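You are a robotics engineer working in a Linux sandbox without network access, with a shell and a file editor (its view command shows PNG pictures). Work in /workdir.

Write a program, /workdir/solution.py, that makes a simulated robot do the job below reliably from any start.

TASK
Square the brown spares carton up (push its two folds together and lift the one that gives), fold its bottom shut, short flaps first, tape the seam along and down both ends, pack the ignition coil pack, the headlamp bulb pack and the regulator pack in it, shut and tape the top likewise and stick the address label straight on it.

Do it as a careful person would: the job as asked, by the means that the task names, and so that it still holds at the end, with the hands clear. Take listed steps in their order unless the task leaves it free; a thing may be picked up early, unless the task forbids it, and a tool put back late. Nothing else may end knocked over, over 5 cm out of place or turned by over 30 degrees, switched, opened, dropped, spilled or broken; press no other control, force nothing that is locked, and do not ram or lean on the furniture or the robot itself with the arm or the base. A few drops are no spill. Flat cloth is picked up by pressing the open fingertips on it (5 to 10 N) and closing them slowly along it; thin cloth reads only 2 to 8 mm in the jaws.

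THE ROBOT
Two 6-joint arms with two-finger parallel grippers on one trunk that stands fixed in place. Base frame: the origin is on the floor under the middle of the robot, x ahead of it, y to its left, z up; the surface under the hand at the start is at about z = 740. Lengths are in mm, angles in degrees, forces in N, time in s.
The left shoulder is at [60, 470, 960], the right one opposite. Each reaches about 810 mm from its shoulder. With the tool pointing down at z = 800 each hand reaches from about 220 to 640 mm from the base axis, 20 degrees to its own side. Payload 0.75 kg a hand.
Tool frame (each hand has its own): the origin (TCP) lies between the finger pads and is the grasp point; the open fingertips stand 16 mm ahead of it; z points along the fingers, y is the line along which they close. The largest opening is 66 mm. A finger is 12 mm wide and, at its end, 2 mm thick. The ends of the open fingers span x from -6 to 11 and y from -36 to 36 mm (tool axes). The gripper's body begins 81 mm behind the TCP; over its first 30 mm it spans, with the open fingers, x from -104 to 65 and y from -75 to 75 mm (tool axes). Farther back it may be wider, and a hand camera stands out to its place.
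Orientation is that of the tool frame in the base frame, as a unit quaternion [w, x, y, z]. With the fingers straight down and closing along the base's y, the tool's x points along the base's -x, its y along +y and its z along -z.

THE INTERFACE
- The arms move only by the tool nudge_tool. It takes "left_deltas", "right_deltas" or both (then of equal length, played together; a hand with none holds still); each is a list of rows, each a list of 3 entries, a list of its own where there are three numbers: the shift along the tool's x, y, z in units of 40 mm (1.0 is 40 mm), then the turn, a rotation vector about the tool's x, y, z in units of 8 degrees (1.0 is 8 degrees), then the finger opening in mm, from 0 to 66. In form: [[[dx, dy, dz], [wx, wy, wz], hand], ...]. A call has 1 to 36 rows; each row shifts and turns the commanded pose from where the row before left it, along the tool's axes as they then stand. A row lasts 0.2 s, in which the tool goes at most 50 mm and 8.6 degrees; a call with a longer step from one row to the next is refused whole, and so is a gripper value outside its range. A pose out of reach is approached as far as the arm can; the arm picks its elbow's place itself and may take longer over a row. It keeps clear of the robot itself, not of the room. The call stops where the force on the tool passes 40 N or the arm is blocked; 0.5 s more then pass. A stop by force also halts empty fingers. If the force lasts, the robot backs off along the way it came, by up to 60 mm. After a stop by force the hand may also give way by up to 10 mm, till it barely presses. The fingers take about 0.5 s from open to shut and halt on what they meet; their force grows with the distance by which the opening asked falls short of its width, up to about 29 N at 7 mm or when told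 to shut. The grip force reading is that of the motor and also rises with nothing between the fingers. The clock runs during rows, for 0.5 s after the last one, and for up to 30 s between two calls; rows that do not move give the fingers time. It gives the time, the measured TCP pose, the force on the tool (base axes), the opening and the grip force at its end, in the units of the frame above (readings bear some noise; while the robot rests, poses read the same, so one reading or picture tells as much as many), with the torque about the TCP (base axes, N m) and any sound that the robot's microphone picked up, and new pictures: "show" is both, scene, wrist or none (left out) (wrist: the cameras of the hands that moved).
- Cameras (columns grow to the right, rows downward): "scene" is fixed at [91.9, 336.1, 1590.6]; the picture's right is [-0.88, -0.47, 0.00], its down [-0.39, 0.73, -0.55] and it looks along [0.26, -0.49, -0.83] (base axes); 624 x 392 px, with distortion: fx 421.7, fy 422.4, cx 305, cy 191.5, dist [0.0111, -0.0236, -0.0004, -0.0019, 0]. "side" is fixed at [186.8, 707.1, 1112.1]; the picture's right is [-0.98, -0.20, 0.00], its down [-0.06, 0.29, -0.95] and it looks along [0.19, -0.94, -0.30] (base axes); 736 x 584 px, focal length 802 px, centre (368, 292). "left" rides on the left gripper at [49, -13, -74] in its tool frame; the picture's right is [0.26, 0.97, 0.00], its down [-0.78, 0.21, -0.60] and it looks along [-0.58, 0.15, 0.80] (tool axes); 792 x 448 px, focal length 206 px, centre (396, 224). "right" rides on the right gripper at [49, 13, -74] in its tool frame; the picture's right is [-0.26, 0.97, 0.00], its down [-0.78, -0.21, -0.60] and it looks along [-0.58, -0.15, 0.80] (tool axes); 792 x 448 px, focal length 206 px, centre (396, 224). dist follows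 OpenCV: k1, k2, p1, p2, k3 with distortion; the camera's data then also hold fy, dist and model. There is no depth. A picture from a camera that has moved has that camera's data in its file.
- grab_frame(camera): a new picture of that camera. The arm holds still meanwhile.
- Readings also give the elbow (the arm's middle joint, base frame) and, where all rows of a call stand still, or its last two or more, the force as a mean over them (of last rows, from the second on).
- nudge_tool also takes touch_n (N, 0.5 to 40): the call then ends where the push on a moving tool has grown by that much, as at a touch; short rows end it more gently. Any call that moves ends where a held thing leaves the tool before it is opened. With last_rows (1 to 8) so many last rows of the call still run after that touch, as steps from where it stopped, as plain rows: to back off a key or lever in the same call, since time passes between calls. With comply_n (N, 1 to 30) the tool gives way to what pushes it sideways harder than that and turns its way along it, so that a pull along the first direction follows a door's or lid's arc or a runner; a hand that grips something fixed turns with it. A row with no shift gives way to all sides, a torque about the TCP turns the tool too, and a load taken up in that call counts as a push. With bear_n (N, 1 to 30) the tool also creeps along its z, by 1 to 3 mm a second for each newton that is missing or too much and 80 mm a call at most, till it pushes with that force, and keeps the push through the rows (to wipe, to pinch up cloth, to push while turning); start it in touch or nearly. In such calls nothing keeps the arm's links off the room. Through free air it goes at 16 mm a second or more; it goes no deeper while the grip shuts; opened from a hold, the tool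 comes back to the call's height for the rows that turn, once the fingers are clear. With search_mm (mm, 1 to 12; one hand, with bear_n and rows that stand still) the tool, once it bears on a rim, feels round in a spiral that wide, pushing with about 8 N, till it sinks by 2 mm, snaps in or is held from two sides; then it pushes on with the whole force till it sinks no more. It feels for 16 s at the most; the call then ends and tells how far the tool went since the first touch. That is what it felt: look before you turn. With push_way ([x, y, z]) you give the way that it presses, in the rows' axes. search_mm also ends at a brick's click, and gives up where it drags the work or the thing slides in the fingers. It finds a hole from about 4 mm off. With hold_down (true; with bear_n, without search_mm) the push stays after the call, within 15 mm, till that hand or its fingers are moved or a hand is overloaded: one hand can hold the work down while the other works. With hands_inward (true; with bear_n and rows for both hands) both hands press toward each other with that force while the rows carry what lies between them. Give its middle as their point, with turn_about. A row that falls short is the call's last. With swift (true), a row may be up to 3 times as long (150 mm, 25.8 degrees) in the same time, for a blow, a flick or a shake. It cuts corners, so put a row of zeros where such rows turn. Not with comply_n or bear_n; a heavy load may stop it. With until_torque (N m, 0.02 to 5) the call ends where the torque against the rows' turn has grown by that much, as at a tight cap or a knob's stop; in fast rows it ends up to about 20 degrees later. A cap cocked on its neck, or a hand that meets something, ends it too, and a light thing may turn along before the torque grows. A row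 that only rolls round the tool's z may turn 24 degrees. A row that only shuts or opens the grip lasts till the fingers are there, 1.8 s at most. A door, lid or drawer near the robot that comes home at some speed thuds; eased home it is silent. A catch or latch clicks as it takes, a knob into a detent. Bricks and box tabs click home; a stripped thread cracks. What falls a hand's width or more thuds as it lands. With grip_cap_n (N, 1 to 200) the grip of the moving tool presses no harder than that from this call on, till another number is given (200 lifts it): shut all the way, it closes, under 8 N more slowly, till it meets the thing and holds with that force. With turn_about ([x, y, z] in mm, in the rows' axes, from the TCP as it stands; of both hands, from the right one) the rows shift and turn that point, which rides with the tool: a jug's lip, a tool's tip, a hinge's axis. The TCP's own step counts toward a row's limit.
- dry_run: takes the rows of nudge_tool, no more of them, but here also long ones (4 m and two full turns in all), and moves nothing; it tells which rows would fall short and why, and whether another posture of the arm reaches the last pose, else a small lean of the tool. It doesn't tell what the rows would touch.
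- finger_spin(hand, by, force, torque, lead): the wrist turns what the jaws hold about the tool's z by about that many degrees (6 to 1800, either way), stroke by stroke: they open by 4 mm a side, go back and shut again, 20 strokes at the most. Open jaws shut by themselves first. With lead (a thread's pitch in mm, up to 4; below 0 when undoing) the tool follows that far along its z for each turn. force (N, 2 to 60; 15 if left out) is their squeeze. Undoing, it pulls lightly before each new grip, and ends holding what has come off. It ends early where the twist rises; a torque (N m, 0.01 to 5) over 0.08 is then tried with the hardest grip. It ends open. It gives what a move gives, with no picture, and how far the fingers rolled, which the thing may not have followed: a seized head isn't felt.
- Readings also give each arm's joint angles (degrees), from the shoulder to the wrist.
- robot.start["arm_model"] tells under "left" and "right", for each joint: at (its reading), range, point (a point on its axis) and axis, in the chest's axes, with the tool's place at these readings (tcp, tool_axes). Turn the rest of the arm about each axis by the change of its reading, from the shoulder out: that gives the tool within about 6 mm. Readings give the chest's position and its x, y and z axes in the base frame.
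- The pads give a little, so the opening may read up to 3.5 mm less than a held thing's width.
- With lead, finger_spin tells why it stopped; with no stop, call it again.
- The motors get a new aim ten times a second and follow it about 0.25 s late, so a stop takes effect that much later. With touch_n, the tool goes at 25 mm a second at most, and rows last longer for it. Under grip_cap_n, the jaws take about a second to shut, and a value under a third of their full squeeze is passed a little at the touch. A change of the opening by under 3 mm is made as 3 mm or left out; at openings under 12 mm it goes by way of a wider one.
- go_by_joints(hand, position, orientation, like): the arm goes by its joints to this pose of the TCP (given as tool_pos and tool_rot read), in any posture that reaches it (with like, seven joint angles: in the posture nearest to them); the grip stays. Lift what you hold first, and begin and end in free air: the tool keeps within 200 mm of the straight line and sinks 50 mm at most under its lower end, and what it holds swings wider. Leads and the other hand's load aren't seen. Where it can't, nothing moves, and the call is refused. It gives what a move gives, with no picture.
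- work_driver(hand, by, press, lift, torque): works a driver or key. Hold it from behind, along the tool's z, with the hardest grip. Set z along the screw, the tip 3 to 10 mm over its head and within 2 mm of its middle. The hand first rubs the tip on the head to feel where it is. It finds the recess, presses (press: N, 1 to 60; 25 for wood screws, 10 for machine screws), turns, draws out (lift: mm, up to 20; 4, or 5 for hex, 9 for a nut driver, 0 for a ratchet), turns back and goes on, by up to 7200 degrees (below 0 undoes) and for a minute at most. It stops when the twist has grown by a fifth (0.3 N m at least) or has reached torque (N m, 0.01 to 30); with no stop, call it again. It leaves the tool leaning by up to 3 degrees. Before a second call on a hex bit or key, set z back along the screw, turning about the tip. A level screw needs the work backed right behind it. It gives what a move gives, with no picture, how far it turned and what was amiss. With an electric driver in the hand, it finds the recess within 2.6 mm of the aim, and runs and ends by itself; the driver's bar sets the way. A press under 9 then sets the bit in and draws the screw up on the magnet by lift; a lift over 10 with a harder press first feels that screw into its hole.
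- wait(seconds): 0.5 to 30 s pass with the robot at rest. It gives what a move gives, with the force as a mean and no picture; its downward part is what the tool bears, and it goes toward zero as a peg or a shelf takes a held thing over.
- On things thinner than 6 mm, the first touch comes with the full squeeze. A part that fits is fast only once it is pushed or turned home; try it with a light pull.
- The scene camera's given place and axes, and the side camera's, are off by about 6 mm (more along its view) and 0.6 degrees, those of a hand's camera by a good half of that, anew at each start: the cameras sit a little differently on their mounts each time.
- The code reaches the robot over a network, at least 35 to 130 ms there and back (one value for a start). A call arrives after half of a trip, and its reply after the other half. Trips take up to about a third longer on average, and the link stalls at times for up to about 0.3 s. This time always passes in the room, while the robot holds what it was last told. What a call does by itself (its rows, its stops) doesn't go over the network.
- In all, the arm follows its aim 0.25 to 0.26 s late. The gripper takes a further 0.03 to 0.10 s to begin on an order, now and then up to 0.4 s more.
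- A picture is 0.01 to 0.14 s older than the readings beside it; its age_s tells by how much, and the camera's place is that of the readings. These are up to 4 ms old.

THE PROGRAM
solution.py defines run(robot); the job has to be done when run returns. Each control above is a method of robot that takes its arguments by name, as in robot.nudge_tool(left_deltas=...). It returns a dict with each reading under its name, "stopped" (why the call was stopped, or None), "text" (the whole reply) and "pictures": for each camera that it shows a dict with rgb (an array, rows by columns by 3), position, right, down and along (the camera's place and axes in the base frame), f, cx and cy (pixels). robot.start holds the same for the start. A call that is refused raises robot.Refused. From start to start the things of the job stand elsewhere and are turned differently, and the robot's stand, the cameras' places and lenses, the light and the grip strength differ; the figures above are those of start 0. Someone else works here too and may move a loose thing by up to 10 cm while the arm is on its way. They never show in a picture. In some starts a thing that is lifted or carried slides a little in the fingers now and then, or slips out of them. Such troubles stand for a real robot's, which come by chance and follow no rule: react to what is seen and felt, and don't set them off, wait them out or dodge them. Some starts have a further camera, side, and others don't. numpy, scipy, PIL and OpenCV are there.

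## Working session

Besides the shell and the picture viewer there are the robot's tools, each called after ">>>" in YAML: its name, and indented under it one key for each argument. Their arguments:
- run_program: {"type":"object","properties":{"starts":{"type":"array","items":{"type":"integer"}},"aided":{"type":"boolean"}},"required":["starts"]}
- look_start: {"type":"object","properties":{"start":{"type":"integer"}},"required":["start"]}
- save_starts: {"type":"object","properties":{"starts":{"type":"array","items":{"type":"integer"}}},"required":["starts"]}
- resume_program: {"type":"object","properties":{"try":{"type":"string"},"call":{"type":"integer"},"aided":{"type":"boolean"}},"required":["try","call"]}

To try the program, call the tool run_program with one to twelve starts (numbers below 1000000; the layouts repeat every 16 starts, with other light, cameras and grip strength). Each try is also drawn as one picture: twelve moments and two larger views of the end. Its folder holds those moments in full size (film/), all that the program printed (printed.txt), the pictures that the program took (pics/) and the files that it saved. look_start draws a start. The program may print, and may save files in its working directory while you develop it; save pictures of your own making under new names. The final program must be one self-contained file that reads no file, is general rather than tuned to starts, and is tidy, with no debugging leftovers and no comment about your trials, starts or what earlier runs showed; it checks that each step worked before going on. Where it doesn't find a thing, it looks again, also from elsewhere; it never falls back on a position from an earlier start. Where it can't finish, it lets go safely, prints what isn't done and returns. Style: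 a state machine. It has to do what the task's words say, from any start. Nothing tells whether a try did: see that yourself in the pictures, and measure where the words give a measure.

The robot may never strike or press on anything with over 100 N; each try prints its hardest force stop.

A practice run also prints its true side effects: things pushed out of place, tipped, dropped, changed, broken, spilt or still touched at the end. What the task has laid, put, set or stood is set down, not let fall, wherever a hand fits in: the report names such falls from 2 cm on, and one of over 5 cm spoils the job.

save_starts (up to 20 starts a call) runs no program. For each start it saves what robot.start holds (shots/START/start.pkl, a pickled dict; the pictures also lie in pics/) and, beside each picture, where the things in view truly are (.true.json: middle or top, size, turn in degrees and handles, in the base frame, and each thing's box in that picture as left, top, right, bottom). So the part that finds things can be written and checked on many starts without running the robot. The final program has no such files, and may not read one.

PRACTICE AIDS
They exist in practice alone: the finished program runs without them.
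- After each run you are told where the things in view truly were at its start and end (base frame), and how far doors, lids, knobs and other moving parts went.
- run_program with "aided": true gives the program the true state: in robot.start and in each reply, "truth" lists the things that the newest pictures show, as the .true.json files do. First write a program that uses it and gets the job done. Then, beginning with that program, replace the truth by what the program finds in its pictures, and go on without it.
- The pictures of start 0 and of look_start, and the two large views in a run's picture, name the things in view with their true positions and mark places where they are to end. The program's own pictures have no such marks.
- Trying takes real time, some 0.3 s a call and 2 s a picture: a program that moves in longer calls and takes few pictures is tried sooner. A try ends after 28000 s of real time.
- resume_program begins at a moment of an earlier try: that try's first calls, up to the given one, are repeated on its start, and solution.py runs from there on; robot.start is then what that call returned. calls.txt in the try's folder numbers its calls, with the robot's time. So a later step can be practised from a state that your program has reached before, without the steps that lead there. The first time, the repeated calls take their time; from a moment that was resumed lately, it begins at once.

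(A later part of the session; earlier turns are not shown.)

View /workdir/v/e0.png

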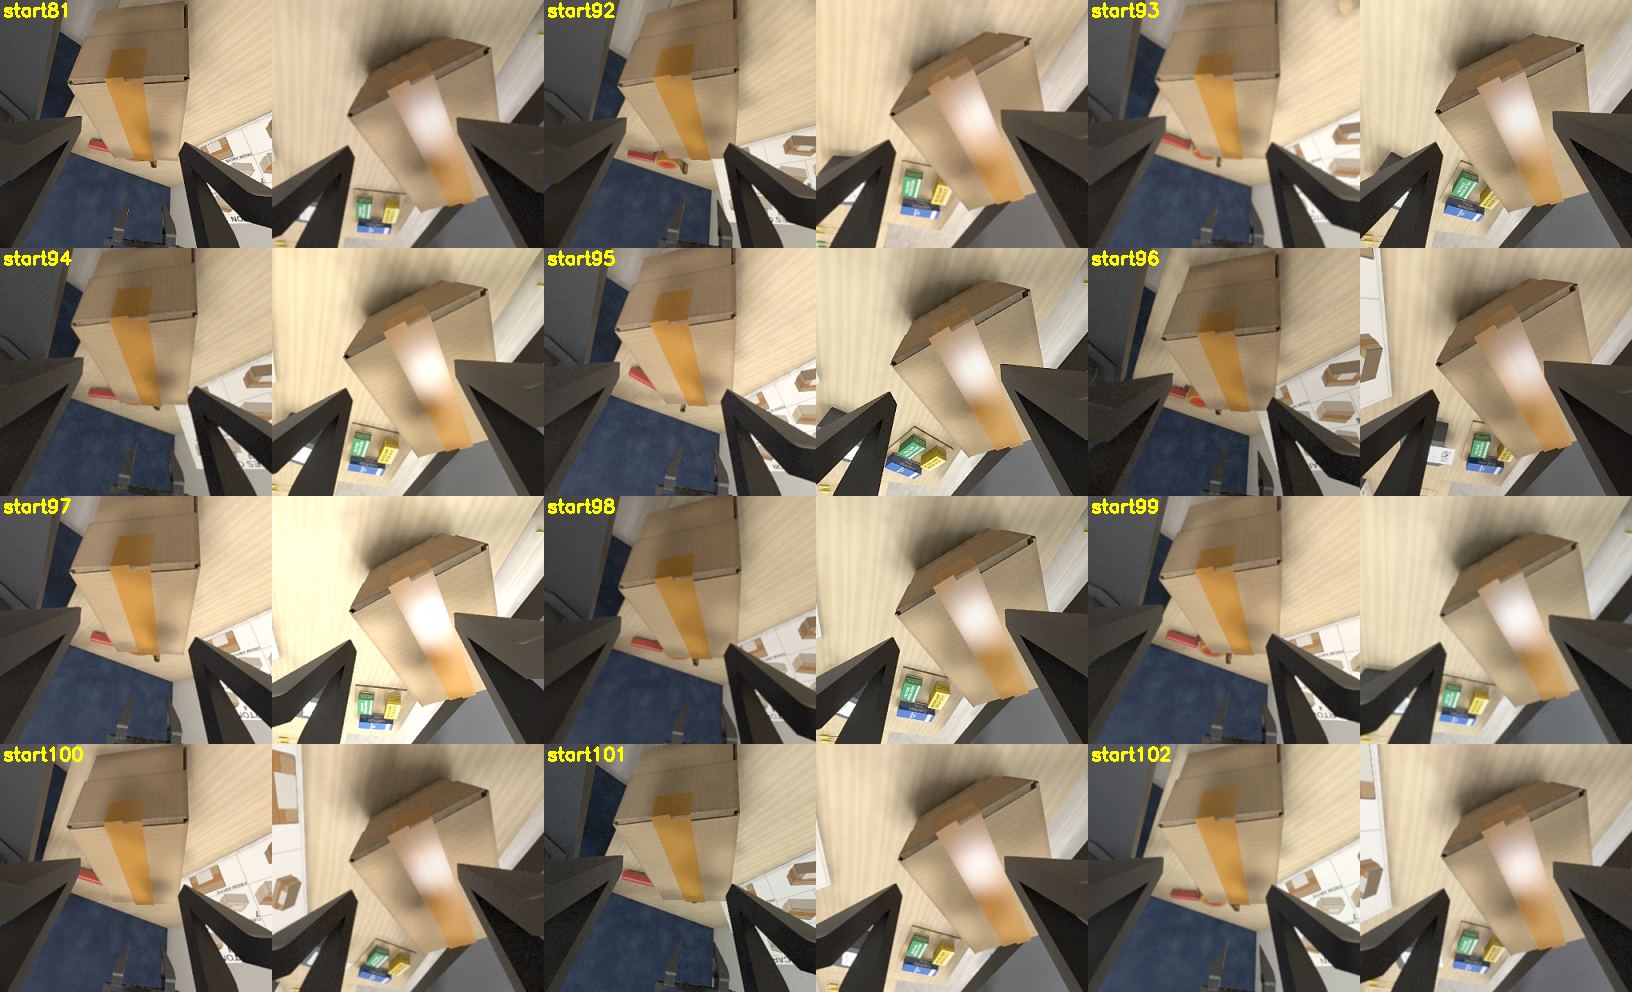

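View /workdir/v/e1.png

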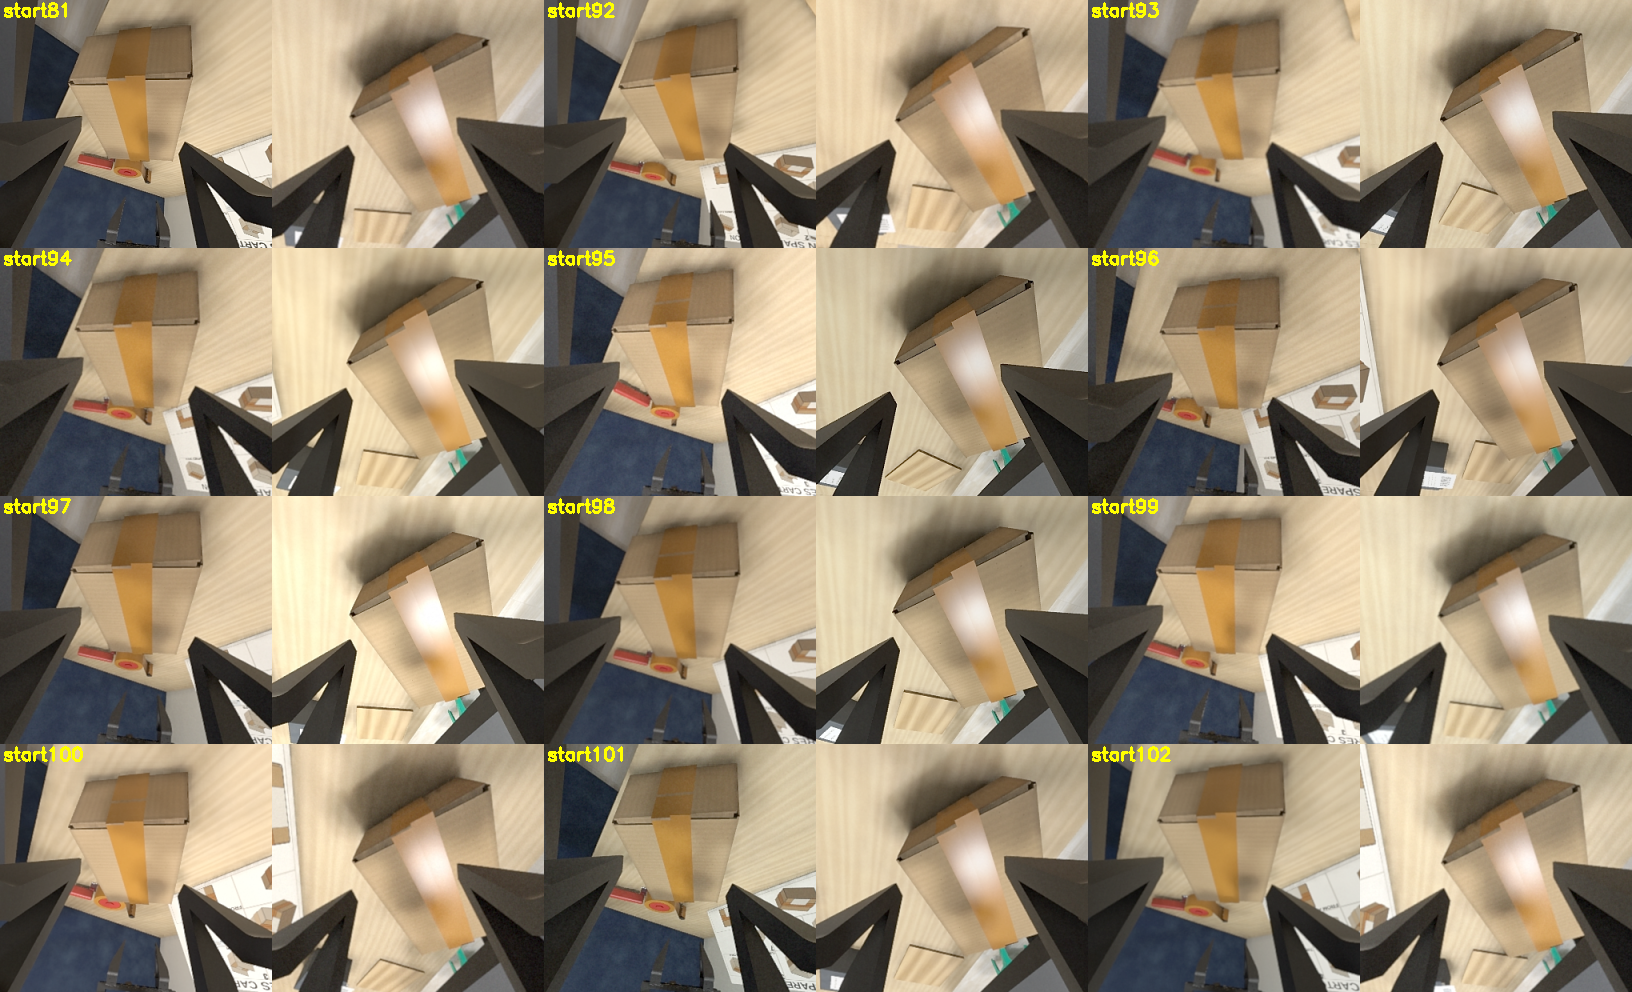

